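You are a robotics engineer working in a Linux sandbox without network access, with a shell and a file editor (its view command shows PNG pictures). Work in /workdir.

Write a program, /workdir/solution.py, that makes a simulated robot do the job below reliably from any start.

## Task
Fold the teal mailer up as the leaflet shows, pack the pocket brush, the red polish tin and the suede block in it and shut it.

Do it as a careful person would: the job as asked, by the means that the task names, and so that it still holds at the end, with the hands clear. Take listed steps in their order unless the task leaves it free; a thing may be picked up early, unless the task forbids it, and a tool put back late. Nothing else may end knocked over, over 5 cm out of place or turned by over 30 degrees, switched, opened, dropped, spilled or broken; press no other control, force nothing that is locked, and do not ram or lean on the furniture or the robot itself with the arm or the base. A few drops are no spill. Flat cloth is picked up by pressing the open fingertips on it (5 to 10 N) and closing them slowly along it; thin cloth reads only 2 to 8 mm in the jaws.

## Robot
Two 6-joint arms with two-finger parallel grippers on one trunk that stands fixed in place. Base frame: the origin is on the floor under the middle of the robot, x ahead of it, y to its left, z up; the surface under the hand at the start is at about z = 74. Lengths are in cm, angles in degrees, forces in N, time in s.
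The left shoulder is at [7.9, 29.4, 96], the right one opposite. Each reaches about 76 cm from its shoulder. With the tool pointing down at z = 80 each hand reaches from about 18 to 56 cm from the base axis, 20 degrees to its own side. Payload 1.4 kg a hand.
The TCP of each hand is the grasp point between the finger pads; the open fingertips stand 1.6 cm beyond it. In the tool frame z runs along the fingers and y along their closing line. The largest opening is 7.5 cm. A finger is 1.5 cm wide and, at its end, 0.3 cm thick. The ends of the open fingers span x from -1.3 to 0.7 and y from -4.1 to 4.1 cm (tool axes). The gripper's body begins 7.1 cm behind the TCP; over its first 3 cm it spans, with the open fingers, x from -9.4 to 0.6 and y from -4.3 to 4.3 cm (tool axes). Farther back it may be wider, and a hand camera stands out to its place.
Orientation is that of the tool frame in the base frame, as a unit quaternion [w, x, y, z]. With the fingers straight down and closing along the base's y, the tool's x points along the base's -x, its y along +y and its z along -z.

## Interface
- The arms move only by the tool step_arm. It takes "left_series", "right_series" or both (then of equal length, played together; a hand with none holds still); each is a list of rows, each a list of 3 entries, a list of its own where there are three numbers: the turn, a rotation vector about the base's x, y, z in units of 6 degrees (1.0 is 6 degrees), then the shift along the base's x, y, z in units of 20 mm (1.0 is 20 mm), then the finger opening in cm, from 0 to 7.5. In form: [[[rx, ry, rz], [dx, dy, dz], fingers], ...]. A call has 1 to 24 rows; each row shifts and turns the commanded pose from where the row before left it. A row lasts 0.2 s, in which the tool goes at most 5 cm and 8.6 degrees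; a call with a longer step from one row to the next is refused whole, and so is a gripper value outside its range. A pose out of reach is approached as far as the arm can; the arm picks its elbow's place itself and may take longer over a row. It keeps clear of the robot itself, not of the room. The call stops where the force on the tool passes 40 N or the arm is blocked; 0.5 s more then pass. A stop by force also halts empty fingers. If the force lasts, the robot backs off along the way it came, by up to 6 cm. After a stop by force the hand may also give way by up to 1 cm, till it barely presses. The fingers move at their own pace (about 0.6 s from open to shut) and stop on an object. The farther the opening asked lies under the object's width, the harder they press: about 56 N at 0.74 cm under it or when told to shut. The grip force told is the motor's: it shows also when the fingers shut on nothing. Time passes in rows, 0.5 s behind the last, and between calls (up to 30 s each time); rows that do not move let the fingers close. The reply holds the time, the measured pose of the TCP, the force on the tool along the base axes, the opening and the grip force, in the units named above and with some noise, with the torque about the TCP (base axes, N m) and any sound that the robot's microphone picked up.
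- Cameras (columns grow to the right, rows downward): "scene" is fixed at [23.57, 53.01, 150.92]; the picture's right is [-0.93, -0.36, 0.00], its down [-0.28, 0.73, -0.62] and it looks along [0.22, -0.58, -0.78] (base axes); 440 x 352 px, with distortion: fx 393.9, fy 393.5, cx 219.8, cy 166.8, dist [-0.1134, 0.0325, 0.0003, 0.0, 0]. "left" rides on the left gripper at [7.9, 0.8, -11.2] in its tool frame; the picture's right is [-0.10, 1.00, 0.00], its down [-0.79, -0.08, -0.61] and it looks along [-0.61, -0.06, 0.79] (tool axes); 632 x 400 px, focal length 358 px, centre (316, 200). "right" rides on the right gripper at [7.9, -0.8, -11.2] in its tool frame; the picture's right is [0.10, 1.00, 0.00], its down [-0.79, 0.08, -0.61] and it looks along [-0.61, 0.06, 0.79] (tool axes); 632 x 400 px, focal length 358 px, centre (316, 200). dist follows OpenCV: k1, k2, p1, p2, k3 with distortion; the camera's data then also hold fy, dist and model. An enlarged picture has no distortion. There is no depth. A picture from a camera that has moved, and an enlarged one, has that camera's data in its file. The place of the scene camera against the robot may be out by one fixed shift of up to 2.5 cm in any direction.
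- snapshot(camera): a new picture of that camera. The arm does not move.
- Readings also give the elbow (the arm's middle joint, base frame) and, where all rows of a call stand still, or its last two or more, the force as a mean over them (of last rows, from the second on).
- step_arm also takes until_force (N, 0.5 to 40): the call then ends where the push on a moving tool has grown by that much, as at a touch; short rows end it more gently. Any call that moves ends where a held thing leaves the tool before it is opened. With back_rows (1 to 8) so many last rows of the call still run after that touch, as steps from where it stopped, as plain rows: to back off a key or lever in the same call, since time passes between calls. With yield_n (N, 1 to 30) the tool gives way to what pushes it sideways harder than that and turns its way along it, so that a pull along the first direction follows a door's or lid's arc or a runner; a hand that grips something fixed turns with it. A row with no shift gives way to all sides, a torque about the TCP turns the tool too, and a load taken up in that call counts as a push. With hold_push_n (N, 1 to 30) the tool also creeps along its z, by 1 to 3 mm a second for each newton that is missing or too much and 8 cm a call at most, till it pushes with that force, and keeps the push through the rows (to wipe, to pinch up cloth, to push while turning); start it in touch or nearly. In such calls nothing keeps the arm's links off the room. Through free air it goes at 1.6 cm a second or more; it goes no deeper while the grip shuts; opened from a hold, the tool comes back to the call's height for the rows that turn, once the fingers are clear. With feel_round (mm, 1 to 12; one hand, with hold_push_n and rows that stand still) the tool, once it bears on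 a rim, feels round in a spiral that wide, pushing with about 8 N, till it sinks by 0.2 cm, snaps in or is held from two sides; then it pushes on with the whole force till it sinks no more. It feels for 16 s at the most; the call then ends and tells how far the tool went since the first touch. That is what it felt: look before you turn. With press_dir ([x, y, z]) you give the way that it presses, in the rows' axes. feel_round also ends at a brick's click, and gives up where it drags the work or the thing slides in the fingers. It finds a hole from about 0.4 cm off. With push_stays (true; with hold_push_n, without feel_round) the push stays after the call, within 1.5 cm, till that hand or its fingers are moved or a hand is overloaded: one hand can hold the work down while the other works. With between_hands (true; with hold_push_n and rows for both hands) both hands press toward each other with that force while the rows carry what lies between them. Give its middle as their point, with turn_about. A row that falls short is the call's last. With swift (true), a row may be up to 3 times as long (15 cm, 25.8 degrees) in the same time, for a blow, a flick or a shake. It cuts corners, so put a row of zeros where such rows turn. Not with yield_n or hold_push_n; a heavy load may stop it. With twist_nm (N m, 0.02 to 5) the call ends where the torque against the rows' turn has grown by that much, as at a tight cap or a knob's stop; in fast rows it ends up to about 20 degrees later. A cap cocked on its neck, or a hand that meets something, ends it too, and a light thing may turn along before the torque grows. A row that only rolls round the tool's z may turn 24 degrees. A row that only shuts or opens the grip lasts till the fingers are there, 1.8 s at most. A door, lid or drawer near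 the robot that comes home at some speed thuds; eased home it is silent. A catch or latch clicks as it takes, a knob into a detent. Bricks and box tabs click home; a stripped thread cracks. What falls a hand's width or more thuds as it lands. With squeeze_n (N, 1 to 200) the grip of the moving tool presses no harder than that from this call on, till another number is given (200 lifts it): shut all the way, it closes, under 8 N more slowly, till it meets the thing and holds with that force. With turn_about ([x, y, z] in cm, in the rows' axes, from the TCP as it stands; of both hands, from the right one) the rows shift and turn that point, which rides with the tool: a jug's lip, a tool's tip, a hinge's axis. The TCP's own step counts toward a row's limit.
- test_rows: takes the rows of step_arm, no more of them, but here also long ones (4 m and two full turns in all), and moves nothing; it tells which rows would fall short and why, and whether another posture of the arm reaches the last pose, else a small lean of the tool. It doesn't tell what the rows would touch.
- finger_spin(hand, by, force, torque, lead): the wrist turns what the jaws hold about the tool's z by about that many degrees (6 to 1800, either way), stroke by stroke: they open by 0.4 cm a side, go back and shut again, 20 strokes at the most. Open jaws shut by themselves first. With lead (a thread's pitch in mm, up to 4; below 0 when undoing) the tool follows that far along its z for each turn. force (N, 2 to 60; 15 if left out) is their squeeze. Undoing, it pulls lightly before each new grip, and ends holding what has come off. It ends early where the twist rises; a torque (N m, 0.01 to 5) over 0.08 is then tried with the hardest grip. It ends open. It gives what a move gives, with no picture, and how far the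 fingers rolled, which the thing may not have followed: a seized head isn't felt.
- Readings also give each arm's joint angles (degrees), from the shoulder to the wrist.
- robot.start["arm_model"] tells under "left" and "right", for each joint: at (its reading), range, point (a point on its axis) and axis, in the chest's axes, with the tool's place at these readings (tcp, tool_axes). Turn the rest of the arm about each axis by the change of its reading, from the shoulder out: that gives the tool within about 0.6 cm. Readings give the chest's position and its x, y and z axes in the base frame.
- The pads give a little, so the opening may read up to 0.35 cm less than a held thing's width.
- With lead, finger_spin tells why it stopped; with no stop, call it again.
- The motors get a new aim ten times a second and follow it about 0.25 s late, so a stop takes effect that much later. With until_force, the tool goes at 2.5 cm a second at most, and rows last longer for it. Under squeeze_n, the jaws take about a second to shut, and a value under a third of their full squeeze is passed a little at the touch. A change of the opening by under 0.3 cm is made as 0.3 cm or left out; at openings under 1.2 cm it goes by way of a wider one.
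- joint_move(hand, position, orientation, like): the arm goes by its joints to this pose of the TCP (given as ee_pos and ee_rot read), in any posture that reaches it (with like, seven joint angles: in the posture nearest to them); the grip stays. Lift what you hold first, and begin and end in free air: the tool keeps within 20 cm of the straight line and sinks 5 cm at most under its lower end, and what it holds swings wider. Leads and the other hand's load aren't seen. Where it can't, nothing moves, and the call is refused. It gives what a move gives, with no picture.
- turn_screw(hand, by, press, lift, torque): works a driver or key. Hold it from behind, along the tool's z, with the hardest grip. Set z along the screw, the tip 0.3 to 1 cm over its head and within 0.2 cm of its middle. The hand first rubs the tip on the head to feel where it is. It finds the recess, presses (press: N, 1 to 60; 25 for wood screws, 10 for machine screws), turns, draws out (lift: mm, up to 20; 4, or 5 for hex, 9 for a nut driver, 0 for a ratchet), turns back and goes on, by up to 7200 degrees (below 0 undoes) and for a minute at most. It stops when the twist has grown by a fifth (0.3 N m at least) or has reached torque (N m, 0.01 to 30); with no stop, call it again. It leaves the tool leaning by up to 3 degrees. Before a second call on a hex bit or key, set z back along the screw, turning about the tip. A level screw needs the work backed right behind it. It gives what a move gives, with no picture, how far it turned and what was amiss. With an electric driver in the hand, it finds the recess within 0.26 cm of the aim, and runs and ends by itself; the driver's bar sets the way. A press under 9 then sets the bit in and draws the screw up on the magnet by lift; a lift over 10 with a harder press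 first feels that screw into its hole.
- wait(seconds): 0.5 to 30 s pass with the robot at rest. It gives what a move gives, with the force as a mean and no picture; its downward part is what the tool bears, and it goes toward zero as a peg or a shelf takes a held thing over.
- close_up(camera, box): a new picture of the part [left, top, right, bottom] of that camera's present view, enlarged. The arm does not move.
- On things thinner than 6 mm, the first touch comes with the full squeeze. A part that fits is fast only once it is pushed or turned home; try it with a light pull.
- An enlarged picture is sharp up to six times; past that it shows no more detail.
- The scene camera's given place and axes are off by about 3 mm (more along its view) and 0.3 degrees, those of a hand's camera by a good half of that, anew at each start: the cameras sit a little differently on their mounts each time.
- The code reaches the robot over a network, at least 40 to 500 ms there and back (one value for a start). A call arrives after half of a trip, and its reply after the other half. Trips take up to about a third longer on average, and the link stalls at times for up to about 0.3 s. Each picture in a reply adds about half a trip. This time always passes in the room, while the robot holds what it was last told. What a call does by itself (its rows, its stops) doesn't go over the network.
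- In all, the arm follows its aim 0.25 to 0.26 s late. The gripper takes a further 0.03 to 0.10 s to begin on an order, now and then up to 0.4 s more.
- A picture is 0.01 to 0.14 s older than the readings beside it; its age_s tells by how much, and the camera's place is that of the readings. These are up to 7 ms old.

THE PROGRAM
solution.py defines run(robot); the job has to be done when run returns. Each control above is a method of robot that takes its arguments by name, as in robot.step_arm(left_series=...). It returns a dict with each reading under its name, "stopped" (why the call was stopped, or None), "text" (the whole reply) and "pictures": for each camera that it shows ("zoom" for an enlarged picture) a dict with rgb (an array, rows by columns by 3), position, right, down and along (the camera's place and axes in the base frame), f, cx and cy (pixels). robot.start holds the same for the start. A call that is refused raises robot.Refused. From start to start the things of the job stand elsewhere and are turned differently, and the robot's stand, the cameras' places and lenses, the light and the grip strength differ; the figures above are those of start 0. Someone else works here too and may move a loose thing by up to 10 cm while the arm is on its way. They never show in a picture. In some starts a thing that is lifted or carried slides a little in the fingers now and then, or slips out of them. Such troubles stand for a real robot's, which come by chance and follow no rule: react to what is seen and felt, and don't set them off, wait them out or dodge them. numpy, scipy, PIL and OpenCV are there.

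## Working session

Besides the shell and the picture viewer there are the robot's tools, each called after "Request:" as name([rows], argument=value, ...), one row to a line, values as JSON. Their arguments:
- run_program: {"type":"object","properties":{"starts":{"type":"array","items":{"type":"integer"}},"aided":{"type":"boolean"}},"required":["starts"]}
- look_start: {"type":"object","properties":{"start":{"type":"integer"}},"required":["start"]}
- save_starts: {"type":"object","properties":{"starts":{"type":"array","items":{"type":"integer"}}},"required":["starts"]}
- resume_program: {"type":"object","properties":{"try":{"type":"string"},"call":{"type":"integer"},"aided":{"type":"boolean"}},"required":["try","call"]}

Start 0 reads:
time: 0.0
left_ee_pos: [34.33, 19.76, 95.17]
left_ee_rot: [0.004, 0.002, 1.0, 0.003]
left_contact_force: [-0.7, 0.8, -0.1]
left_wrist_torque: [-0.03, 0.01, -0.01]
left_finger_gap: 7.49
left_gripper_force: 0.1
left_joint angles: [17.6, 15.4, 0.0, 93.3, 70.9, 90.5, 17.4]
left_elbow: [14.59, 27.31, 121.4]
right_ee_pos: [29.93, -14.67, 102.34]
right_ee_rot: [0.0, -0.002, 1.0, 0.006]
right_contact_force: [0.2, -0.6, -0.1]
right_wrist_torque: [0.02, 0.0, -0.02]
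right_finger_gap: 7.49
right_gripper_force: 0.0
right_joint angles: [28.2, 11.5, 0.0, 81.9, 86.2, 89.4, 28.0]
right_elbow: [12.39, -26.6, 121.9]
chest position: [-0.0, 0.01, 96.0]
chest axes: [[1.0, -0.0004, 0.0], [0.0004, 1.0, 0.0], [0.0, 0.0, 1.0]]
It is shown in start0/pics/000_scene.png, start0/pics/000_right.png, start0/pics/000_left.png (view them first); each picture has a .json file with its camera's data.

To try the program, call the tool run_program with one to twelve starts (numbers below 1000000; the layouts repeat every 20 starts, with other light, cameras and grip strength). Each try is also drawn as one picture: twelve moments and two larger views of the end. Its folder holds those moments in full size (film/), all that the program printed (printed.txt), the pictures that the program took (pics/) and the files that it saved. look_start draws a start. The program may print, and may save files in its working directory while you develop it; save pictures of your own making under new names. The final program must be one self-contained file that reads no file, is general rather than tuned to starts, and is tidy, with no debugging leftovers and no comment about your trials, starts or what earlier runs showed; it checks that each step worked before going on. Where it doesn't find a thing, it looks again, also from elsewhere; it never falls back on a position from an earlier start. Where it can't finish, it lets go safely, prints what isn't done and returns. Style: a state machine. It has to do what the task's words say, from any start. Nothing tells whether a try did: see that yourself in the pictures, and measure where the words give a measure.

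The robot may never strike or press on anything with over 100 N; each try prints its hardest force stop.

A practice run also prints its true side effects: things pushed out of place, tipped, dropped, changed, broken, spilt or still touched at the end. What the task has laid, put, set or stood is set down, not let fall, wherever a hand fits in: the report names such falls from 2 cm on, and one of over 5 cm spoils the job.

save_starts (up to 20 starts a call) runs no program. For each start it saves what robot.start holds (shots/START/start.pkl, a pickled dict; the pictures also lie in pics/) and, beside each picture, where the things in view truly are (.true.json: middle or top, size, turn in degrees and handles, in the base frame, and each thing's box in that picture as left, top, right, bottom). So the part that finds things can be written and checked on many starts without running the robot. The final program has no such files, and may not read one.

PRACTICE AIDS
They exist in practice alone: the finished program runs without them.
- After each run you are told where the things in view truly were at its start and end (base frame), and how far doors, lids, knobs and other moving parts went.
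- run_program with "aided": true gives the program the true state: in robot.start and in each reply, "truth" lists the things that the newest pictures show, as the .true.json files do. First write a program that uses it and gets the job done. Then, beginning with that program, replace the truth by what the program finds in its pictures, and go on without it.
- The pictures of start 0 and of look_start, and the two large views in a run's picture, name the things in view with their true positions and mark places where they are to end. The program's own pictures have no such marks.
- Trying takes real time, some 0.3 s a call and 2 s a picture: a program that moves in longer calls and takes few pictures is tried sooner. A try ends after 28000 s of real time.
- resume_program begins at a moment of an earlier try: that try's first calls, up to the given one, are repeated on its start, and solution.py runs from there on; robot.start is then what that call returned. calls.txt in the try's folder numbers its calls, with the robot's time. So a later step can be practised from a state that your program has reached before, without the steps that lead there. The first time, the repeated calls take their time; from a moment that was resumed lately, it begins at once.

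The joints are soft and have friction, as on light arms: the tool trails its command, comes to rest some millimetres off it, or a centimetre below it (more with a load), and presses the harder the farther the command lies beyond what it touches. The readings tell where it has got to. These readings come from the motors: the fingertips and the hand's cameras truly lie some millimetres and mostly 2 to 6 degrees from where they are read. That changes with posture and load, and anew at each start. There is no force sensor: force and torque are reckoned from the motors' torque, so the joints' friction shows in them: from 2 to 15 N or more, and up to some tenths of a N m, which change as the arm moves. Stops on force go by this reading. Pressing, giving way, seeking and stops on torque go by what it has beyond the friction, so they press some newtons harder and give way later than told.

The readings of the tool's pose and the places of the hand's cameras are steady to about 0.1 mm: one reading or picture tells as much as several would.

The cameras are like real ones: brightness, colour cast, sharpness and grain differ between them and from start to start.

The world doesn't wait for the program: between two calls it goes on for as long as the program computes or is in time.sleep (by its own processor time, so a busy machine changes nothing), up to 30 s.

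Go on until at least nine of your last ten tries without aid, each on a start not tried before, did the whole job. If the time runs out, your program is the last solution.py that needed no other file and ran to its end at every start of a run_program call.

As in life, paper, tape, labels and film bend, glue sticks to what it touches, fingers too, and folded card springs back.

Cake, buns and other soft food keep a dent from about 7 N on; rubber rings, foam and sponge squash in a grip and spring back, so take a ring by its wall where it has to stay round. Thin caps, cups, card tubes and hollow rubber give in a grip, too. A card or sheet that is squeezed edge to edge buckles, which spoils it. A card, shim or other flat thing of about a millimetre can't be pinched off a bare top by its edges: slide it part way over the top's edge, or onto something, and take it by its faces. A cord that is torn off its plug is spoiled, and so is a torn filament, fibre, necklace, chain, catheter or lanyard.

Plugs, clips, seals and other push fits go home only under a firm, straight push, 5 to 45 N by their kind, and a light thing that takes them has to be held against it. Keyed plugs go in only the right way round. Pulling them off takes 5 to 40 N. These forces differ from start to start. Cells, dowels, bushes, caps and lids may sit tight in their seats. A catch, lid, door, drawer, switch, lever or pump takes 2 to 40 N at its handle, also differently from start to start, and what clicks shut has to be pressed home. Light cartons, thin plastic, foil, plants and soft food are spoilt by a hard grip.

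```bash
cd /workdir; ls -laR . | head -50; cat start0/pics/*.json; nproc; free -g; python3 -V
```

```text
.:
total 16
drwxr-xr-x  4 agent agent 4096 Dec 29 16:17 .
drwxr-xr-x 22 root  root  4096 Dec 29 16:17 ..
drwxr-xr-x  2 agent agent 4096 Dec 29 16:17 pics
drwxr-xr-x  3 agent agent 4096 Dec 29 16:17 start0

./pics:
total 8
drwxr-xr-x 2 agent agent 4096 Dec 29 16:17 .
drwxr-xr-x 4 agent agent 4096 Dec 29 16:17 ..

./start0:
total 12
drwxr-xr-x 3 agent agent 4096 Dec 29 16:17 .
drwxr-xr-x 4 agent agent 4096 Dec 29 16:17 ..
drwxr-xr-x 2 agent agent 4096 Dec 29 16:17 pics

./start0/pics:
total 972
drwxr-xr-x 2 agent agent   4096 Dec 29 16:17 .
drwxr-xr-x 3 agent agent   4096 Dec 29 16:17 ..
-rw-r--r-- 1 agent agent    196 Jan  1  1970 000_left.json
-rw-r--r-- 1 agent agent 386488 Jan  1  1970 000_left.png
-rw-r--r-- 1 agent agent    197 Jan  1  1970 000_right.json
-rw-r--r-- 1 agent agent 336428 Jan  1  1970 000_right.png
-rw-r--r-- 1 agent agent    272 Jan  1  1970 000_scene.json
-rw-r--r-- 1 agent agent 242729 Jan  1  1970 000_scene.png
{"position": [26.27, 20.46, 106.38], "right": [0.1014, 0.9948, 0.0062], "down": [0.7817, -0.0836, 0.618], "along": [0.6154, -0.0578, -0.7862], "f": 358.4, "cx": 316.0, "cy": 200.0, "age_s": 0.072}{"position": [22.02, -15.52, 113.58], "right": [-0.0999, 0.9949, 0.0112], "down": [0.7863, 0.0721, 0.6136], "along": [0.6097, 0.0702, -0.7895], "f": 358.4, "cx": 316.0, "cy": 200.0, "age_s": 0.091}{"position": [23.57, 53.01, 150.92], "right": [-0.9335, -0.3586, 0.0], "down": [-0.2814, 0.7325, -0.6199], "along": [0.2223, -0.5787, -0.7847], "f": 393.9, "cx": 219.8, "cy": 166.8, "fy": 393.5, "dist": [-0.1134, 0.0325, 0.0003, 0.0, 0], "model": "radial", "age_s": 0.092}2
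               total        used        free      shared  buff/cache   available
Mem:               3           0           3           0           0           3
Swap:              0           0           0
Python 3.13.15
```

View /workdir/start0/pics/000_scene.png

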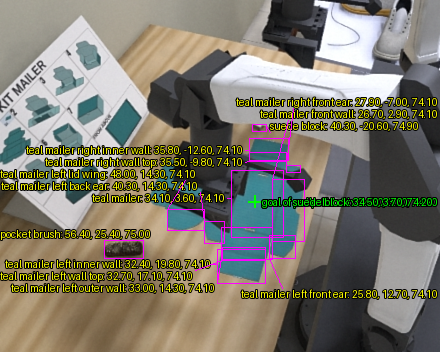

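View /workdir/start0/pics/000_right.png

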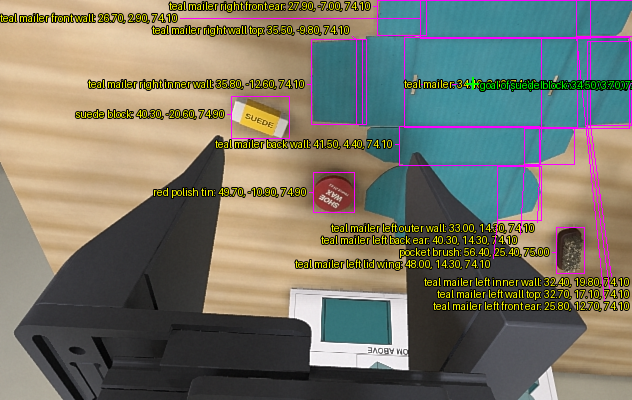

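View /workdir/start0/pics/000_left.png

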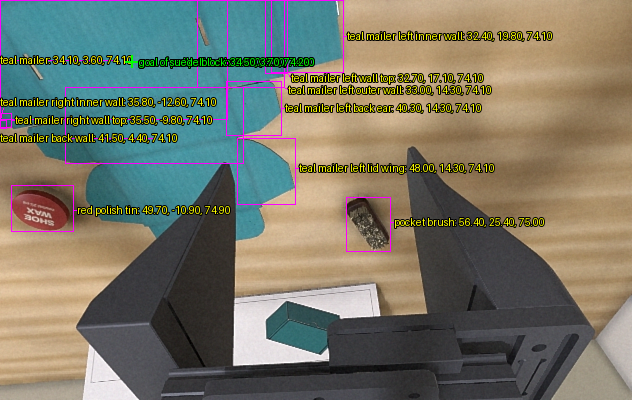

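Request:
save_starts(starts=[0,1,2,3,4,5,6,7,8,9,10,11,12,13,14,15,16,17,18,19])

```text
shots/0: start.pkl, pics/000_scene.true.json, pics/000_right.true.json, pics/000_left.true.json
shots/1: start.pkl, pics/000_scene.true.json, pics/000_right.true.json, pics/000_left.true.json
shots/2: start.pkl, pics/000_scene.true.json, pics/000_right.true.json, pics/000_left.true.json
shots/3: start.pkl, pics/000_scene.true.json, pics/000_right.true.json, pics/000_left.true.json
shots/4: start.pkl, pics/000_scene.true.json, pics/000_right.true.json, pics/000_left.true.json
shots/5: start.pkl, pics/000_scene.true.json, pics/000_right.true.json, pics/000_left.true.json
shots/6: start.pkl, pics/000_scene.true.json, pics/000_right.true.json, pics/000_left.true.json
shots/7: start.pkl, pics/000_scene.true.json, pics/000_right.true.json, pics/000_left.true.json
shots/8: start.pkl, pics/000_scene.true.json, pics/000_right.true.json, pics/000_left.true.json
shots/9: start.pkl, pics/000_scene.true.json, pics/000_right.true.json, pics/000_left.true.json
shots/10: start.pkl, pics/000_scene.true.json, pics/000_right.true.json, pics/000_left.true.json
shots/11: start.pkl, pics/000_scene.true.json, pics/000_right.true.json, pics/000_left.true.json
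shots/12: start.pkl, pics/000_scene.true.json, pics/000_right.true.json, pics/000_left.true.json
shots/13: start.pkl, pics/000_scene.true.json, pics/000_right.true.json, pics/000_left.true.json
shots/14: start.pkl, pics/000_scene.true.json, pics/000_right.true.json, pics/000_left.true.json
shots/15: start.pkl, pics/000_scene.true.json, pics/000_right.true.json, pics/000_left.true.json
shots/16: start.pkl, pics/000_scene.true.json, pics/000_right.true.json, pics/000_left.true.json
shots/17: start.pkl, pics/000_scene.true.json, pics/000_right.true.json, pics/000_left.true.json
shots/18: start.pkl, pics/000_scene.true.json, pics/000_right.true.json, pics/000_left.true.json
shots/19: start.pkl, pics/000_scene.true.json, pics/000_right.true.json, pics/000_left.true.json
```

```bash
cd /workdir; ls shots/0 shots/0/pics; cat shots/0/pics/000_scene.true.json; echo; python3 -c "
import pickle
d=pickle.load(open('shots/0/start.pkl','rb'))
for k,v in d.items():
    if k=='pictures':
        for c,p in v.items(): print(c,{a:(b if a!='rgb' else b.shape) for a,b in p.items()})
    else: print(k,repr(v))
"; pip list 2>/dev/null
```

```text
shots/0:
pics
start.pkl

shots/0/pics:
000_left.json
000_left.png
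000_left.true.json
000_right.json
000_right.png
000_right.true.json
000_scene.json
000_scene.png
000_scene.true.json
{"time_s": 0.0, "things": [{"name": "teal mailer", "centre": [34.1, 3.6, 74.1], "size": [16.1, 9.7, 0.2], "yaw": -84.0, "tilt": 0, "foot_top_z": [74.0, 74.2], "box": [231, 170, 283, 237]}, {"name": "pocket brush", "centre": [56.4, 25.4, 75.0], "size": [2.8, 8.0, 2.0], "yaw": -64.0, "tilt": 0, "foot_top_z": [74.0, 76.0], "box": [104, 240, 143, 258]}, {"name": "teal mailer inside", "top": [34.5, 3.7, 74.2], "size": [12.2, 7.1], "yaw": -84.0}, {"name": "red polish tin", "centre": [49.7, -10.9, 74.9], "size": [5.4, 5.4, 1.8], "yaw": -119.0, "tilt": 0, "foot_top_z": [74.0, 75.8]}, {"name": "suede block", "centre": [40.3, -20.6, 74.9], "size": [2.4, 6.2, 1.8], "yaw": -17.0, "tilt": 0, "foot_top_z": [74.0, 75.8], "box": [252, 124, 266, 131]}, {"name": "teal mailer left inner wall", "centre": [32.4, 19.8, 74.1], "handles": [[32.2, 21.6, 74.1]], "moves": "turns", "axis": [0.99, 0.1, 0.0], "pivot": [32.7, 17.3, 74.1], "now": -0.0, "shut_open": [90.0, 0.0], "box": [217, 249, 265, 283]}, {"name": "teal mailer left wall top", "centre": [32.7, 17.1, 74.1], "moves": "turns", "axis": [0.99, 0.1, 0.0], "pivot": [32.7, 16.8, 74.1], "now": -0.0, "shut_open": [90.0, 0.0], "box": [222, 247, 265, 260]}, {"name": "teal mailer left outer wall", "centre": [33.0, 14.3, 74.1], "moves": "turns", "axis": [0.99, 0.1, 0.0], "pivot": [33.3, 11.7, 74.1], "now": -0.0, "shut_open": [90.0, 0.0], "box": [221, 227, 272, 259]}, {"name": "teal mailer left back ear", "centre": [40.3, 14.3, 74.1], "handles": [[39.8, 15.8, 74.1]], "moves": "turns", "axis": [0.99, 0.1, 0.0], "pivot": [40.8, 12.2, 74.1], "now": 0.0, "shut_open": [90.0, 0.0], "box": [204, 221, 224, 243]}, {"name": "teal mailer left front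 ear", "centre": [25.8, 12.7, 74.1], "handles": [[26.0, 14.3, 74.1]], "moves": "turns", "axis": [0.99, 0.1, 0.0], "pivot": [25.8, 10.7, 74.1], "now": -0.0, "shut_open": [90.0, 0.0], "box": [269, 235, 295, 258]}, {"name": "teal mailer left lid wing", "centre": [48.0, 14.3, 74.1], "handles": [[48.8, 16.1, 74.1]], "moves": "turns", "axis": [0.99, 0.1, 0.0], "pivot": [48.0, 12.4, 74.1], "now": 0.0, "shut_open": [90.0, 0.0], "box": [167, 209, 204, 230]}, {"name": "teal mailer back wall", "centre": [41.5, 4.4, 74.1], "moves": "turns", "axis": [0.1, -0.99, 0.0], "pivot": [38.9, 4.1, 74.1], "now": -0.0, "shut_open": [90.0, 0.0]}, {"name": "teal mailer front wall", "centre": [26.7, 2.9, 74.1], "moves": "turns", "axis": [-0.1, 0.99, 0.0], "pivot": [29.3, 3.1, 74.1], "now": 0.0, "shut_open": [90.0, 0.0], "box": [272, 179, 304, 241]}, {"name": "teal mailer right inner wall", "centre": [35.8, -12.6, 74.1], "handles": [[36.0, -14.3, 74.1]], "moves": "turns", "axis": [-0.99, -0.1, 0.0], "pivot": [35.6, -10.0, 74.1], "now": -0.0, "shut_open": [90.0, 0.0], "box": [249, 138, 288, 160]}, {"name": "teal mailer right wall top", "centre": [35.5, -9.8, 74.1], "moves": "turns", "axis": [-0.99, -0.1, 0.0], "pivot": [35.5, -9.6, 74.1], "now": -0.0, "shut_open": [90.0, 0.0], "box": [249, 152, 286, 161]}, {"name": "teal mailer right front ear", "centre": [27.9, -7.0, 74.1], "handles": [[28.5, -8.5, 74.1]], "moves": "turns", "axis": [-0.99, -0.1, 0.0], "pivot": [27.5, -4.9, 74.1], "now": -0.0, "shut_open": [90.0, 0.0], "box": [286, 165, 300, 172]}]}
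stopped None
text 'time: 0.0\nleft_ee_pos: [34.33, 19.76, 95.17]\nleft_ee_rot: [0.004, 0.002, 1.0, 0.003]\nleft_contact_force: [-0.7, 0.8, -0.1]\nleft_wrist_torque: [-0.03, 0.01, -0.01]\nleft_finger_gap: 7.49\nleft_gripper_force: 0.1\nleft_joint angles: [17.6, 15.4, 0.0, 93.3, 70.9, 90.5, 17.4]\nleft_elbow: [14.59, 27.31, 121.4]\nright_ee_pos: [29.93, -14.67, 102.34]\nright_ee_rot: [0.0, -0.002, 1.0, 0.006]\nright_contact_force: [0.2, -0.6, -0.1]\nright_wrist_torque: [0.02, 0.0, -0.02]\nright_finger_gap: 7.49\nright_gripper_force: 0.0\nright_joint angles: [28.2, 11.5, 0.0, 81.9, 86.2, 89.4, 28.0]\nright_elbow: [12.39, -26.6, 121.9]\nchest position: [-0.0, 0.01, 96.0]\nchest axes: [[1.0, -0.0004, 0.0], [0.0004, 1.0, 0.0], [0.0, 0.0, 1.0]]'
time 0.0
left_ee_pos [34.33, 19.76, 95.17]
left_ee_rot [0.004, 0.002, 1.0, 0.003]
left_contact_force [-0.7, 0.8, -0.1]
left_wrist_torque [-0.03, 0.01, -0.01]
left_finger_gap 7.49
left_gripper_force 0.1
left_joint angles [17.6, 15.4, 0.0, 93.3, 70.9, 90.5, 17.4]
left_elbow [14.59, 27.31, 121.4]
right_ee_pos [29.93, -14.67, 102.34]
right_ee_rot [0.0, -0.002, 1.0, 0.006]
right_contact_force [0.2, -0.6, -0.1]
right_wrist_torque [0.02, 0.0, -0.02]
right_finger_gap 7.49
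right_gripper_force 0.0
right_joint angles [28.2, 11.5, 0.0, 81.9, 86.2, 89.4, 28.0]
right_elbow [12.39, -26.6, 121.9]
chest position [-0.0, 0.01, 96.0]
chest axes [[1.0, -0.0004, 0.0], [0.0004, 1.0, 0.0], [0.0, 0.0, 1.0]]
scene {'position': array([ 23.57,  53.01, 150.92]), 'right': array([-0.9335, -0.3586,  0.    ]), 'down': array([-0.2814,  0.7325, -0.6199]), 'along': array([ 0.2223, -0.5787, -0.7847]), 'f': 393.9, 'cx': 219.8, 'cy': 166.8, 'fy': 393.5, 'dist': array([-0.1134,  0.0325,  0.0003,  0.    ,  0.    ]), 'model': 'radial', 'age_s': 0.092, 'rgb': (352, 440, 3)}
right {'position': array([ 22.02, -15.52, 113.58]), 'right': array([-0.0999,  0.9949,  0.0112]), 'down': array([0.7863, 0.0721, 0.6136]), 'along': array([ 0.6097,  0.0702, -0.7895]), 'f': 358.4, 'cx': 316.0, 'cy': 200.0, 'age_s': 0.091, 'rgb': (400, 632, 3)}
left {'position': array([ 26.27,  20.46, 106.38]), 'right': array([0.1014, 0.9948, 0.0062]), 'down': array([ 0.7817, -0.0836,  0.618 ]), 'along': array([ 0.6154, -0.0578, -0.7862]), 'f': 358.4, 'cx': 316.0, 'cy': 200.0, 'age_s': 0.072, 'rgb': (400, 632, 3)}
arm_model {'left': {'at': [17.62, 15.45, 0.0, 93.31, 70.9, 90.48, 17.42], 'range': [[-148.0, 173.0], [-88.0, 118.0], [0.0, 0.0], [2.0, 175.0], [-88.0, 88.0], [2.0, 178.0], [-118.0, 118.0]], 'point': [[6.0, 30.0, -4.09], [7.91, 29.39, 0.0], [7.91, 29.39, 0.0], [14.61, 27.26, 25.45], [38.56, 19.66, 23.25], [42.36, 18.45, 15.87], [38.63, 19.67, 12.32]], 'axis': [[0.0, 0.0, -1.0], [0.3027, 0.9531, 0.0], [0.0, 0.0, 0.0], [0.3027, 0.9531, 0.0], [0.3027, 0.9531, 0.0], [0.9531, -0.3027, 0.0059], [-0.0081, -0.0062, 0.9999]], 'slides': [False, False, False, False, False, False, False], 'tcp': [34.33, 19.76, -0.82], 'tool_axes': [[-1.0, 0.0034, -0.0081], [0.0034, 1.0, 0.0062], [0.0081, 0.0062, -0.9999]]}, 'right':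 {'at': [28.17, 11.55, 0.0, 81.92, 86.18, 89.4, 28.0], 'range': [[-148.0, 173.0], [-88.0, 118.0], [0.0, 0.0], [2.0, 175.0], [-88.0, 88.0], [2.0, 178.0], [-118.0, 118.0]], 'point': [[6.0, -30.0, -4.09], [7.76, -29.05, 0.0], [7.76, -29.05, 0.0], [12.42, -26.56, 25.87], [34.3, -14.84, 30.37], [37.82, -12.96, 23.0], [34.34, -14.78, 19.44]], 'axis': [[0.0, 0.0, 1.0], [-0.4722, 0.8815, 0.0], [0.0, 0.0, 0.0], [-0.4722, 0.8815, 0.0], [-0.4722, 0.8815, 0.0], [-0.8815, -0.4721, -0.0061], [0.0004, 0.0121, -0.9999]], 'slides': [False, False, False, False, False, False, False], 'tcp': [29.95, -14.63, 6.34], 'tool_axes': [[-1.0, -0.0031, -0.0005], [-0.0031, 0.9999, 0.0121], [0.0004, 0.0121, -0.9999]]}}
```

```bash
cd /workdir; python3 -c "
import json,glob
for s in range(20):
    T={}
    for c in ['scene','left','right']:
        for t in json.load(open(f'shots/{s}/pics/000_{c}.true.json'))['things']:
            T[t['name']]=t
    print('---',s)
    for n,t in T.items():
        if s==0 or not n.startswith('teal mailer ') or 'inside' in n:
            print(n,{k:v for k,v in t.items() if k not in('name','box')})
"; python3 -c "
import numpy,scipy,cv2,PIL;print(numpy.__version__,scipy.__version__,cv2.__version__,PIL.__version__)"; python3 -c "import matplotlib; print(matplotlib.__version__)"; python3 -c "import mujoco"
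```

```text
--- 0
teal mailer {'centre': [34.1, 3.6, 74.1], 'size': [16.1, 9.7, 0.2], 'yaw': -84.0, 'tilt': 0, 'foot_top_z': [74.0, 74.2]}
pocket brush {'centre': [56.4, 25.4, 75.0], 'size': [2.8, 8.0, 2.0], 'yaw': -64.0, 'tilt': 0, 'foot_top_z': [74.0, 76.0]}
teal mailer inside {'top': [34.5, 3.7, 74.2], 'size': [12.2, 7.1], 'yaw': -84.0}
red polish tin {'centre': [49.7, -10.9, 74.9], 'size': [5.4, 5.4, 1.8], 'yaw': -119.0, 'tilt': 0, 'foot_top_z': [74.0, 75.8]}
suede block {'centre': [40.3, -20.6, 74.9], 'size': [2.4, 6.2, 1.8], 'yaw': -17.0, 'tilt': 0, 'foot_top_z': [74.0, 75.8]}
teal mailer left inner wall {'centre': [32.4, 19.8, 74.1], 'handles': [[32.2, 21.6, 74.1]], 'moves': 'turns', 'axis': [0.99, 0.1, 0.0], 'pivot': [32.7, 17.3, 74.1], 'now': -0.0, 'shut_open': [90.0, 0.0]}
teal mailer left wall top {'centre': [32.7, 17.1, 74.1], 'moves': 'turns', 'axis': [0.99, 0.1, 0.0], 'pivot': [32.7, 16.8, 74.1], 'now': -0.0, 'shut_open': [90.0, 0.0]}
teal mailer left outer wall {'centre': [33.0, 14.3, 74.1], 'moves': 'turns', 'axis': [0.99, 0.1, 0.0], 'pivot': [33.3, 11.7, 74.1], 'now': -0.0, 'shut_open': [90.0, 0.0]}
teal mailer left back ear {'centre': [40.3, 14.3, 74.1], 'handles': [[39.8, 15.8, 74.1]], 'moves': 'turns', 'axis': [0.99, 0.1, 0.0], 'pivot': [40.8, 12.2, 74.1], 'now': 0.0, 'shut_open': [90.0, 0.0]}
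teal mailer left front ear {'centre': [25.8, 12.7, 74.1], 'handles': [[26.0, 14.3, 74.1]], 'moves': 'turns', 'axis': [0.99, 0.1, 0.0], 'pivot': [25.8, 10.7, 74.1], 'now': -0.0, 'shut_open': [90.0, 0.0]}
teal mailer left lid wing {'centre': [48.0, 14.3, 74.1], 'handles': [[48.8, 16.1, 74.1]], 'moves': 'turns', 'axis': [0.99, 0.1, 0.0], 'pivot': [48.0, 12.4, 74.1], 'now': 0.0, 'shut_open': [90.0, 0.0]}
teal mailer back wall {'centre': [41.5, 4.4, 74.1], 'moves': 'turns', 'axis': [0.1, -0.99, 0.0], 'pivot': [38.9, 4.1, 74.1], 'now': -0.0, 'shut_open': [90.0, 0.0]}
teal mailer front wall {'centre': [26.7, 2.9, 74.1], 'moves': 'turns', 'axis': [-0.1, 0.99, 0.0], 'pivot': [29.3, 3.1, 74.1], 'now': 0.0, 'shut_open': [90.0, 0.0]}
teal mailer right inner wall {'centre': [35.8, -12.6, 74.1], 'handles': [[36.0, -14.3, 74.1]], 'moves': 'turns', 'axis': [-0.99, -0.1, 0.0], 'pivot': [35.6, -10.0, 74.1], 'now': -0.0, 'shut_open': [90.0, 0.0]}
teal mailer right wall top {'centre': [35.5, -9.8, 74.1], 'moves': 'turns', 'axis': [-0.99, -0.1, 0.0], 'pivot': [35.5, -9.6, 74.1], 'now': -0.0, 'shut_open': [90.0, 0.0]}
teal mailer right front ear {'centre': [27.9, -7.0, 74.1], 'handles': [[28.5, -8.5, 74.1]], 'moves': 'turns', 'axis': [-0.99, -0.1, 0.0], 'pivot': [27.5, -4.9, 74.1], 'now': -0.0, 'shut_open': [90.0, 0.0]}
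--- 1
teal mailer {'centre': [43.2, -2.6, 74.1], 'size': [16.1, 9.7, 0.2], 'yaw': -100.0, 'tilt': 0, 'foot_top_z': [74.0, 74.2]}
pocket brush {'centre': [62.7, 31.4, 75.0], 'size': [2.8, 8.0, 2.0], 'yaw': 105.0, 'tilt': 0, 'foot_top_z': [74.0, 76.0]}
teal mailer inside {'top': [43.6, -2.7, 74.2], 'size': [12.2, 7.1], 'yaw': -100.0}
red polish tin {'centre': [57.3, -35.2, 74.9], 'size': [5.4, 5.4, 1.8], 'yaw': -175.0, 'tilt': 0, 'foot_top_z': [74.0, 75.8]}
suede block {'centre': [68.3, -20.0, 74.9], 'size': [2.4, 6.2, 1.8], 'yaw': -95.0, 'tilt': 0, 'foot_top_z': [74.0, 75.8]}
--- 2
teal mailer {'centre': [27.7, 1.3, 74.1], 'size': [16.1, 9.7, 0.2], 'yaw': -120.0, 'tilt': 0, 'foot_top_z': [74.0, 74.2]}
pocket brush {'centre': [59.6, 28.2, 75.0], 'size': [2.8, 8.0, 2.0], 'yaw': -168.0, 'tilt': 0, 'foot_top_z': [74.0, 76.0]}
teal mailer inside {'top': [28.0, 1.1, 74.2], 'size': [12.2, 7.1], 'yaw': -120.0}
red polish tin {'centre': [56.0, -24.0, 74.9], 'size': [5.4, 5.4, 1.8], 'yaw': 126.0, 'tilt': 0, 'foot_top_z': [74.0, 75.8]}
suede block {'centre': [38.0, -26.0, 74.9], 'size': [2.4, 6.2, 1.8], 'yaw': -173.0, 'tilt': 0, 'foot_top_z': [74.0, 75.8]}
--- 3
teal mailer {'centre': [28.2, -7.1, 74.1], 'size': [16.1, 9.7, 0.2], 'yaw': -118.0, 'tilt': 0, 'foot_top_z': [74.0, 74.2]}
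pocket brush {'centre': [50.3, 16.8, 75.0], 'size': [2.8, 8.0, 2.0], 'yaw': -76.0, 'tilt': 0, 'foot_top_z': [74.0, 76.0]}
teal mailer inside {'top': [28.6, -7.3, 74.2], 'size': [12.2, 7.1], 'yaw': -118.0}
red polish tin {'centre': [56.4, -25.9, 74.9], 'size': [5.4, 5.4, 1.8], 'yaw': -64.0, 'tilt': 0, 'foot_top_z': [74.0, 75.8]}
suede block {'centre': [43.7, -28.9, 74.9], 'size': [2.4, 6.2, 1.8], 'yaw': 125.0, 'tilt': 0, 'foot_top_z': [74.0, 75.8]}
--- 4
teal mailer {'centre': [47.2, 13.2, 74.1], 'size': [16.1, 9.7, 0.2], 'yaw': -113.0, 'tilt': 0, 'foot_top_z': [74.0, 74.2]}
pocket brush {'centre': [64.8, 30.8, 75.0], 'size': [2.8, 8.0, 2.0], 'yaw': -81.0, 'tilt': 0, 'foot_top_z': [74.0, 76.0]}
teal mailer inside {'top': [47.6, 13.0, 74.2], 'size': [12.2, 7.1], 'yaw': -113.0}
red polish tin {'centre': [62.8, -3.9, 74.9], 'size': [5.4, 5.4, 1.8], 'yaw': -29.0, 'tilt': 0, 'foot_top_z': [74.0, 75.8]}
--- 5
teal mailer {'centre': [45.9, 37.7, 74.1], 'size': [16.1, 9.7, 0.2], 'yaw': -50.0, 'tilt': 0, 'foot_top_z': [74.0, 74.2]}
pocket brush {'centre': [52.7, -6.2, 75.0], 'size': [2.8, 8.0, 2.0], 'yaw': 30.0, 'tilt': 0, 'foot_top_z': [74.0, 76.0]}
teal mailer inside {'top': [46.2, 37.9, 74.2], 'size': [12.2, 7.1], 'yaw': -50.0}
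red polish tin {'centre': [40.6, -10.0, 74.9], 'size': [5.4, 5.4, 1.8], 'yaw': 143.0, 'tilt': 0, 'foot_top_z': [74.0, 75.8]}
suede block {'centre': [39.2, -21.5, 74.9], 'size': [2.4, 6.2, 1.8], 'yaw': 146.0, 'tilt': 0, 'foot_top_z': [74.0, 75.8]}
--- 6
teal mailer {'centre': [33.6, 7.0, 74.1], 'size': [16.1, 9.7, 0.2], 'yaw': -150.0, 'tilt': 0, 'foot_top_z': [74.0, 74.2]}
pocket brush {'centre': [40.5, 40.7, 75.0], 'size': [2.8, 8.0, 2.0], 'yaw': 95.0, 'tilt': 0, 'foot_top_z': [74.0, 76.0]}
teal mailer inside {'top': [33.8, 6.7, 74.2], 'size': [12.2, 7.1], 'yaw': -150.0}
red polish tin {'centre': [40.3, -29.8, 74.9], 'size': [5.4, 5.4, 1.8], 'yaw': -51.0, 'tilt': 0, 'foot_top_z': [74.0, 75.8]}
suede block {'centre': [42.9, -21.3, 74.9], 'size': [2.4, 6.2, 1.8], 'yaw': 6.0, 'tilt': 0, 'foot_top_z': [74.0, 75.8]}
--- 7
teal mailer {'centre': [32.3, 11.1, 74.1], 'size': [16.1, 9.7, 0.2], 'yaw': -73.0, 'tilt': 0, 'foot_top_z': [74.0, 74.2]}
pocket brush {'centre': [59.0, 40.8, 75.0], 'size': [2.8, 8.0, 2.0], 'yaw': -9.0, 'tilt': 0, 'foot_top_z': [74.0, 76.0]}
teal mailer inside {'top': [32.7, 11.2, 74.2], 'size': [12.2, 7.1], 'yaw': -73.0}
red polish tin {'centre': [42.6, -21.5, 74.9], 'size': [5.4, 5.4, 1.8], 'yaw': -23.0, 'tilt': 0, 'foot_top_z': [74.0, 75.8]}
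suede block {'centre': [41.9, -13.3, 74.9], 'size': [2.4, 6.2, 1.8], 'yaw': -69.0, 'tilt': 0, 'foot_top_z': [74.0, 75.8]}
--- 8
teal mailer {'centre': [38.0, 3.8, 74.1], 'size': [16.1, 9.7, 0.2], 'yaw': -63.0, 'tilt': 0, 'foot_top_z': [74.0, 74.2]}
pocket brush {'centre': [60.8, 28.7, 75.0], 'size': [2.8, 8.0, 2.0], 'yaw': 73.0, 'tilt': 0, 'foot_top_z': [74.0, 76.0]}
teal mailer inside {'top': [38.3, 4.0, 74.2], 'size': [12.2, 7.1], 'yaw': -63.0}
red polish tin {'centre': [55.6, -10.6, 74.9], 'size': [5.4, 5.4, 1.8], 'yaw': 11.0, 'tilt': 0, 'foot_top_z': [74.0, 75.8]}
suede block {'centre': [63.1, 9.1, 75.0], 'size': [2.4, 6.2, 1.8], 'yaw': 17.0, 'tilt': 5, 'foot_top_z': [74.0, 76.0]}
--- 9
teal mailer {'centre': [41.1, -4.5, 74.1], 'size': [16.1, 9.7, 0.2], 'yaw': -112.0, 'tilt': 0, 'foot_top_z': [74.0, 74.2]}
pocket brush {'centre': [53.4, 19.4, 75.0], 'size': [2.8, 8.0, 2.0], 'yaw': -10.0, 'tilt': 0, 'foot_top_z': [74.0, 76.0]}
teal mailer inside {'top': [41.5, -4.6, 74.2], 'size': [12.2, 7.1], 'yaw': -112.0}
red polish tin {'centre': [65.1, -39.6, 74.9], 'size': [5.4, 5.4, 1.8], 'yaw': 12.0, 'tilt': 0, 'foot_top_z': [74.0, 75.8]}
suede block {'centre': [43.8, -28.6, 74.9], 'size': [2.4, 6.2, 1.8], 'yaw': 52.0, 'tilt': 0, 'foot_top_z': [74.0, 75.8]}
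--- 10
teal mailer {'centre': [44.6, -6.1, 74.1], 'size': [16.1, 9.7, 0.2], 'yaw': -74.0, 'tilt': 0, 'foot_top_z': [74.0, 74.2]}
pocket brush {'centre': [51.3, 19.0, 75.0], 'size': [2.8, 8.0, 2.0], 'yaw': -58.0, 'tilt': 0, 'foot_top_z': [74.0, 76.0]}
teal mailer inside {'top': [45.0, -6.0, 74.2], 'size': [12.2, 7.1], 'yaw': -74.0}
red polish tin {'centre': [61.0, -32.0, 74.9], 'size': [5.4, 5.4, 1.8], 'yaw': -29.0, 'tilt': 0, 'foot_top_z': [74.0, 75.8]}
suede block {'centre': [64.1, -4.0, 75.1], 'size': [2.4, 6.2, 1.8], 'yaw': 22.0, 'tilt': 0, 'foot_top_z': [74.2, 76.0]}
--- 11
teal mailer {'centre': [32.3, 2.1, 74.1], 'size': [16.1, 9.7, 0.2], 'yaw': -106.0, 'tilt': 0, 'foot_top_z': [74.0, 74.2]}
pocket brush {'centre': [47.3, 23.9, 75.0], 'size': [2.8, 8.0, 2.0], 'yaw': 109.0, 'tilt': 0, 'foot_top_z': [74.0, 76.0]}
teal mailer inside {'top': [32.7, 2.0, 74.2], 'size': [12.2, 7.1], 'yaw': -106.0}
red polish tin {'centre': [51.2, -19.6, 74.9], 'size': [5.4, 5.4, 1.8], 'yaw': 28.0, 'tilt': 0, 'foot_top_z': [74.0, 75.8]}
suede block {'centre': [47.0, -28.6, 74.9], 'size': [2.4, 6.2, 1.8], 'yaw': -136.0, 'tilt': 0, 'foot_top_z': [74.0, 75.8]}
--- 12
teal mailer {'centre': [27.0, 1.5, 74.1], 'size': [16.1, 9.7, 0.2], 'yaw': -78.0, 'tilt': 0, 'foot_top_z': [74.0, 74.2]}
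pocket brush {'centre': [47.6, 36.6, 75.0], 'size': [2.8, 8.0, 2.0], 'yaw': 73.0, 'tilt': 0, 'foot_top_z': [74.0, 76.0]}
teal mailer inside {'top': [27.4, 1.6, 74.2], 'size': [12.2, 7.1], 'yaw': -78.0}
red polish tin {'centre': [34.4, -26.0, 74.9], 'size': [5.4, 5.4, 1.8], 'yaw': 99.0, 'tilt': 0, 'foot_top_z': [74.0, 75.8]}
suede block {'centre': [57.8, -7.2, 74.9], 'size': [2.4, 6.2, 1.8], 'yaw': 106.0, 'tilt': 0, 'foot_top_z': [74.0, 75.8]}
--- 13
teal mailer {'centre': [30.7, 7.0, 74.1], 'size': [16.1, 9.7, 0.2], 'yaw': -61.0, 'tilt': 0, 'foot_top_z': [74.0, 74.2]}
pocket brush {'centre': [50.5, 29.2, 75.0], 'size': [2.8, 8.0, 2.0], 'yaw': 169.0, 'tilt': 0, 'foot_top_z': [74.0, 76.0]}
teal mailer inside {'top': [31.1, 7.2, 74.2], 'size': [12.2, 7.1], 'yaw': -61.0}
red polish tin {'centre': [36.4, -29.1, 74.9], 'size': [5.4, 5.4, 1.8], 'yaw': -56.0, 'tilt': 0, 'foot_top_z': [74.0, 75.8]}
suede block {'centre': [53.6, -37.4, 74.9], 'size': [2.4, 6.2, 1.8], 'yaw': -2.0, 'tilt': 0, 'foot_top_z': [74.0, 75.8]}
--- 14
teal mailer {'centre': [39.6, 2.9, 74.1], 'size': [16.1, 9.7, 0.2], 'yaw': -59.0, 'tilt': 0, 'foot_top_z': [74.0, 74.2]}
pocket brush {'centre': [49.5, 29.1, 75.0], 'size': [2.8, 8.0, 2.0], 'yaw': -73.0, 'tilt': 0, 'foot_top_z': [74.0, 76.0]}
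teal mailer inside {'top': [39.9, 3.1, 74.2], 'size': [12.2, 7.1], 'yaw': -59.0}
red polish tin {'centre': [39.0, -32.2, 74.9], 'size': [5.4, 5.4, 1.8], 'yaw': -148.0, 'tilt': 0, 'foot_top_z': [74.0, 75.8]}
suede block {'centre': [58.1, -18.2, 74.9], 'size': [2.4, 6.2, 1.8], 'yaw': -126.0, 'tilt': 0, 'foot_top_z': [74.0, 75.8]}
--- 15
teal mailer {'centre': [28.8, 16.2, 74.1], 'size': [16.1, 9.7, 0.2], 'yaw': -67.0, 'tilt': 0, 'foot_top_z': [74.0, 74.2]}
pocket brush {'centre': [41.8, 24.8, 75.2], 'size': [2.8, 8.0, 2.0], 'yaw': -42.0, 'tilt': 0, 'foot_top_z': [74.2, 76.2]}
teal mailer inside {'top': [29.1, 16.3, 74.2], 'size': [12.2, 7.1], 'yaw': -67.0}
red polish tin {'centre': [40.1, -27.6, 74.9], 'size': [5.4, 5.4, 1.8], 'yaw': 58.0, 'tilt': 0, 'foot_top_z': [74.0, 75.8]}
suede block {'centre': [27.5, -27.5, 74.9], 'size': [2.4, 6.2, 1.8], 'yaw': 34.0, 'tilt': 0, 'foot_top_z': [74.0, 75.8]}
--- 16
teal mailer {'centre': [46.5, -1.5, 74.1], 'size': [16.1, 9.7, 0.2], 'yaw': -115.0, 'tilt': 0, 'foot_top_z': [74.0, 74.2]}
pocket brush {'centre': [55.4, 25.7, 75.0], 'size': [2.8, 8.0, 2.0], 'yaw': -135.0, 'tilt': 0, 'foot_top_z': [74.0, 76.0]}
teal mailer inside {'top': [46.8, -1.7, 74.2], 'size': [12.2, 7.1], 'yaw': -115.0}
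red polish tin {'centre': [58.9, -22.5, 74.9], 'size': [5.4, 5.4, 1.8], 'yaw': 151.0, 'tilt': 0, 'foot_top_z': [74.0, 75.8]}
suede block {'centre': [46.4, -28.3, 74.9], 'size': [2.4, 6.2, 1.8], 'yaw': 141.0, 'tilt': 0, 'foot_top_z': [74.0, 75.8]}
--- 17
teal mailer {'centre': [39.2, -1.1, 74.1], 'size': [16.1, 9.7, 0.2], 'yaw': 106.0, 'tilt': 0, 'foot_top_z': [74.0, 74.2]}
pocket brush {'centre': [40.6, 28.8, 75.0], 'size': [2.8, 8.0, 2.0], 'yaw': -20.0, 'tilt': 0, 'foot_top_z': [74.0, 76.0]}
teal mailer inside {'top': [38.8, -1.2, 74.2], 'size': [12.2, 7.1], 'yaw': 106.0}
red polish tin {'centre': [34.2, -28.9, 74.9], 'size': [5.4, 5.4, 1.8], 'yaw': 92.0, 'tilt': 0, 'foot_top_z': [74.0, 75.8]}
suede block {'centre': [45.6, -26.2, 74.9], 'size': [2.4, 6.2, 1.8], 'yaw': -125.0, 'tilt': 0, 'foot_top_z': [74.0, 75.8]}
--- 18
teal mailer {'centre': [44.0, -8.5, 74.1], 'size': [16.1, 9.7, 0.2], 'yaw': -55.0, 'tilt': 0, 'foot_top_z': [74.0, 74.2]}
pocket brush {'centre': [39.2, 34.0, 75.0], 'size': [2.8, 8.0, 2.0], 'yaw': -141.0, 'tilt': 0, 'foot_top_z': [74.0, 76.0]}
teal mailer inside {'top': [44.3, -8.3, 74.2], 'size': [12.2, 7.1], 'yaw': -55.0}
red polish tin {'centre': [59.6, -31.8, 74.9], 'size': [5.4, 5.4, 1.8], 'yaw': 62.0, 'tilt': 0, 'foot_top_z': [74.0, 75.8]}
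suede block {'centre': [59.2, -13.0, 75.0], 'size': [2.4, 6.2, 1.8], 'yaw': 78.0, 'tilt': 2, 'foot_top_z': [74.0, 76.1]}
--- 19
teal mailer {'centre': [34.8, 20.2, 74.1], 'size': [16.1, 9.7, 0.2], 'yaw': -125.0, 'tilt': 0, 'foot_top_z': [74.0, 74.2]}
pocket brush {'centre': [61.4, 28.4, 75.0], 'size': [2.8, 8.0, 2.0], 'yaw': 155.0, 'tilt': 0, 'foot_top_z': [74.0, 76.0]}
teal mailer inside {'top': [35.1, 20.0, 74.2], 'size': [12.2, 7.1], 'yaw': -125.0}
red polish tin {'centre': [32.7, -30.7, 74.9], 'size': [5.4, 5.4, 1.8], 'yaw': 1.0, 'tilt': 0, 'foot_top_z': [74.0, 75.8]}
suede block {'centre': [49.4, -18.1, 74.9], 'size': [2.4, 6.2, 1.8], 'yaw': 114.0, 'tilt': 0, 'foot_top_z': [74.0, 75.8]}
2.3.5 1.16.1 4.12.0 12.3.0Traceback (most recent call last):
  File "<string>", line 1, in <module>
    import matplotlib; print(matplotlib.__version__)
    ^^^^^^^^^^^^^^^^^
ModuleNotFoundError: No module named 'matplotlib'
```

```bash
cd /workdir; mkdir -p view; python3 -c "
from PIL import Image
W=Image.new('RGB',(440*4,352*3))
for i in range(12):
    W.paste(Image.open(f'shots/{i}/pics/000_scene.png'),((i%4)*440,(i//4)*352))
W.save('view/scenes.png')
"
```

```text
(no output)
```

View /workdir/view/scenes.png

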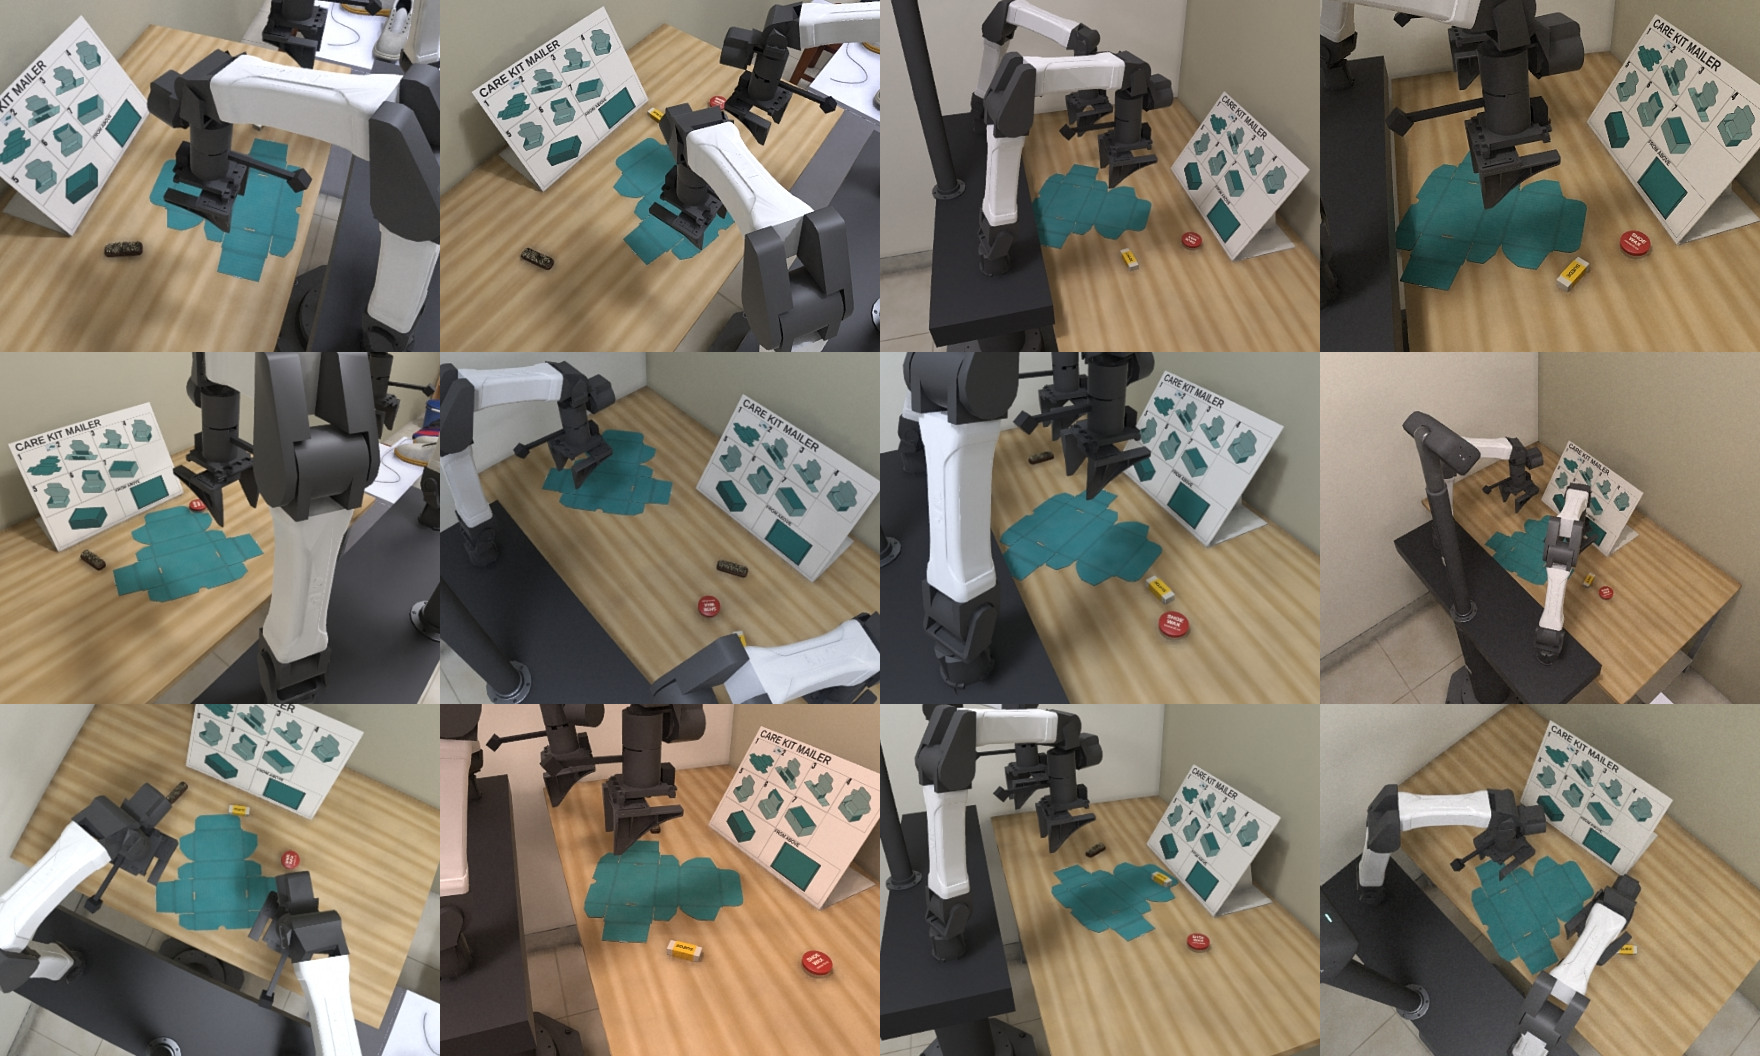

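```bash
cd /workdir; python3 -c "import mujoco; print(mujoco.__version__)"; python3 -m pip list 2>/dev/null | head -50
cat > solution.py <<'EOF'
import numpy as np
def run(robot):
    print(robot.start.keys())
    print([m for m in dir(robot) if not m.startswith('_')])
    r=robot.close_up(camera='scene',box=[185,0,365,120])
    print(r['text'])
    r=robot.close_up(camera='scene',box=[185,0,275,72])
    r=robot.close_up(camera='scene',box=[275,0,365,72])
    r=robot.close_up(camera='scene',box=[140,100,300,240])
    for t in robot.start.get('truth',[]): print(t)
EOF
```

```text
3.10.0
```

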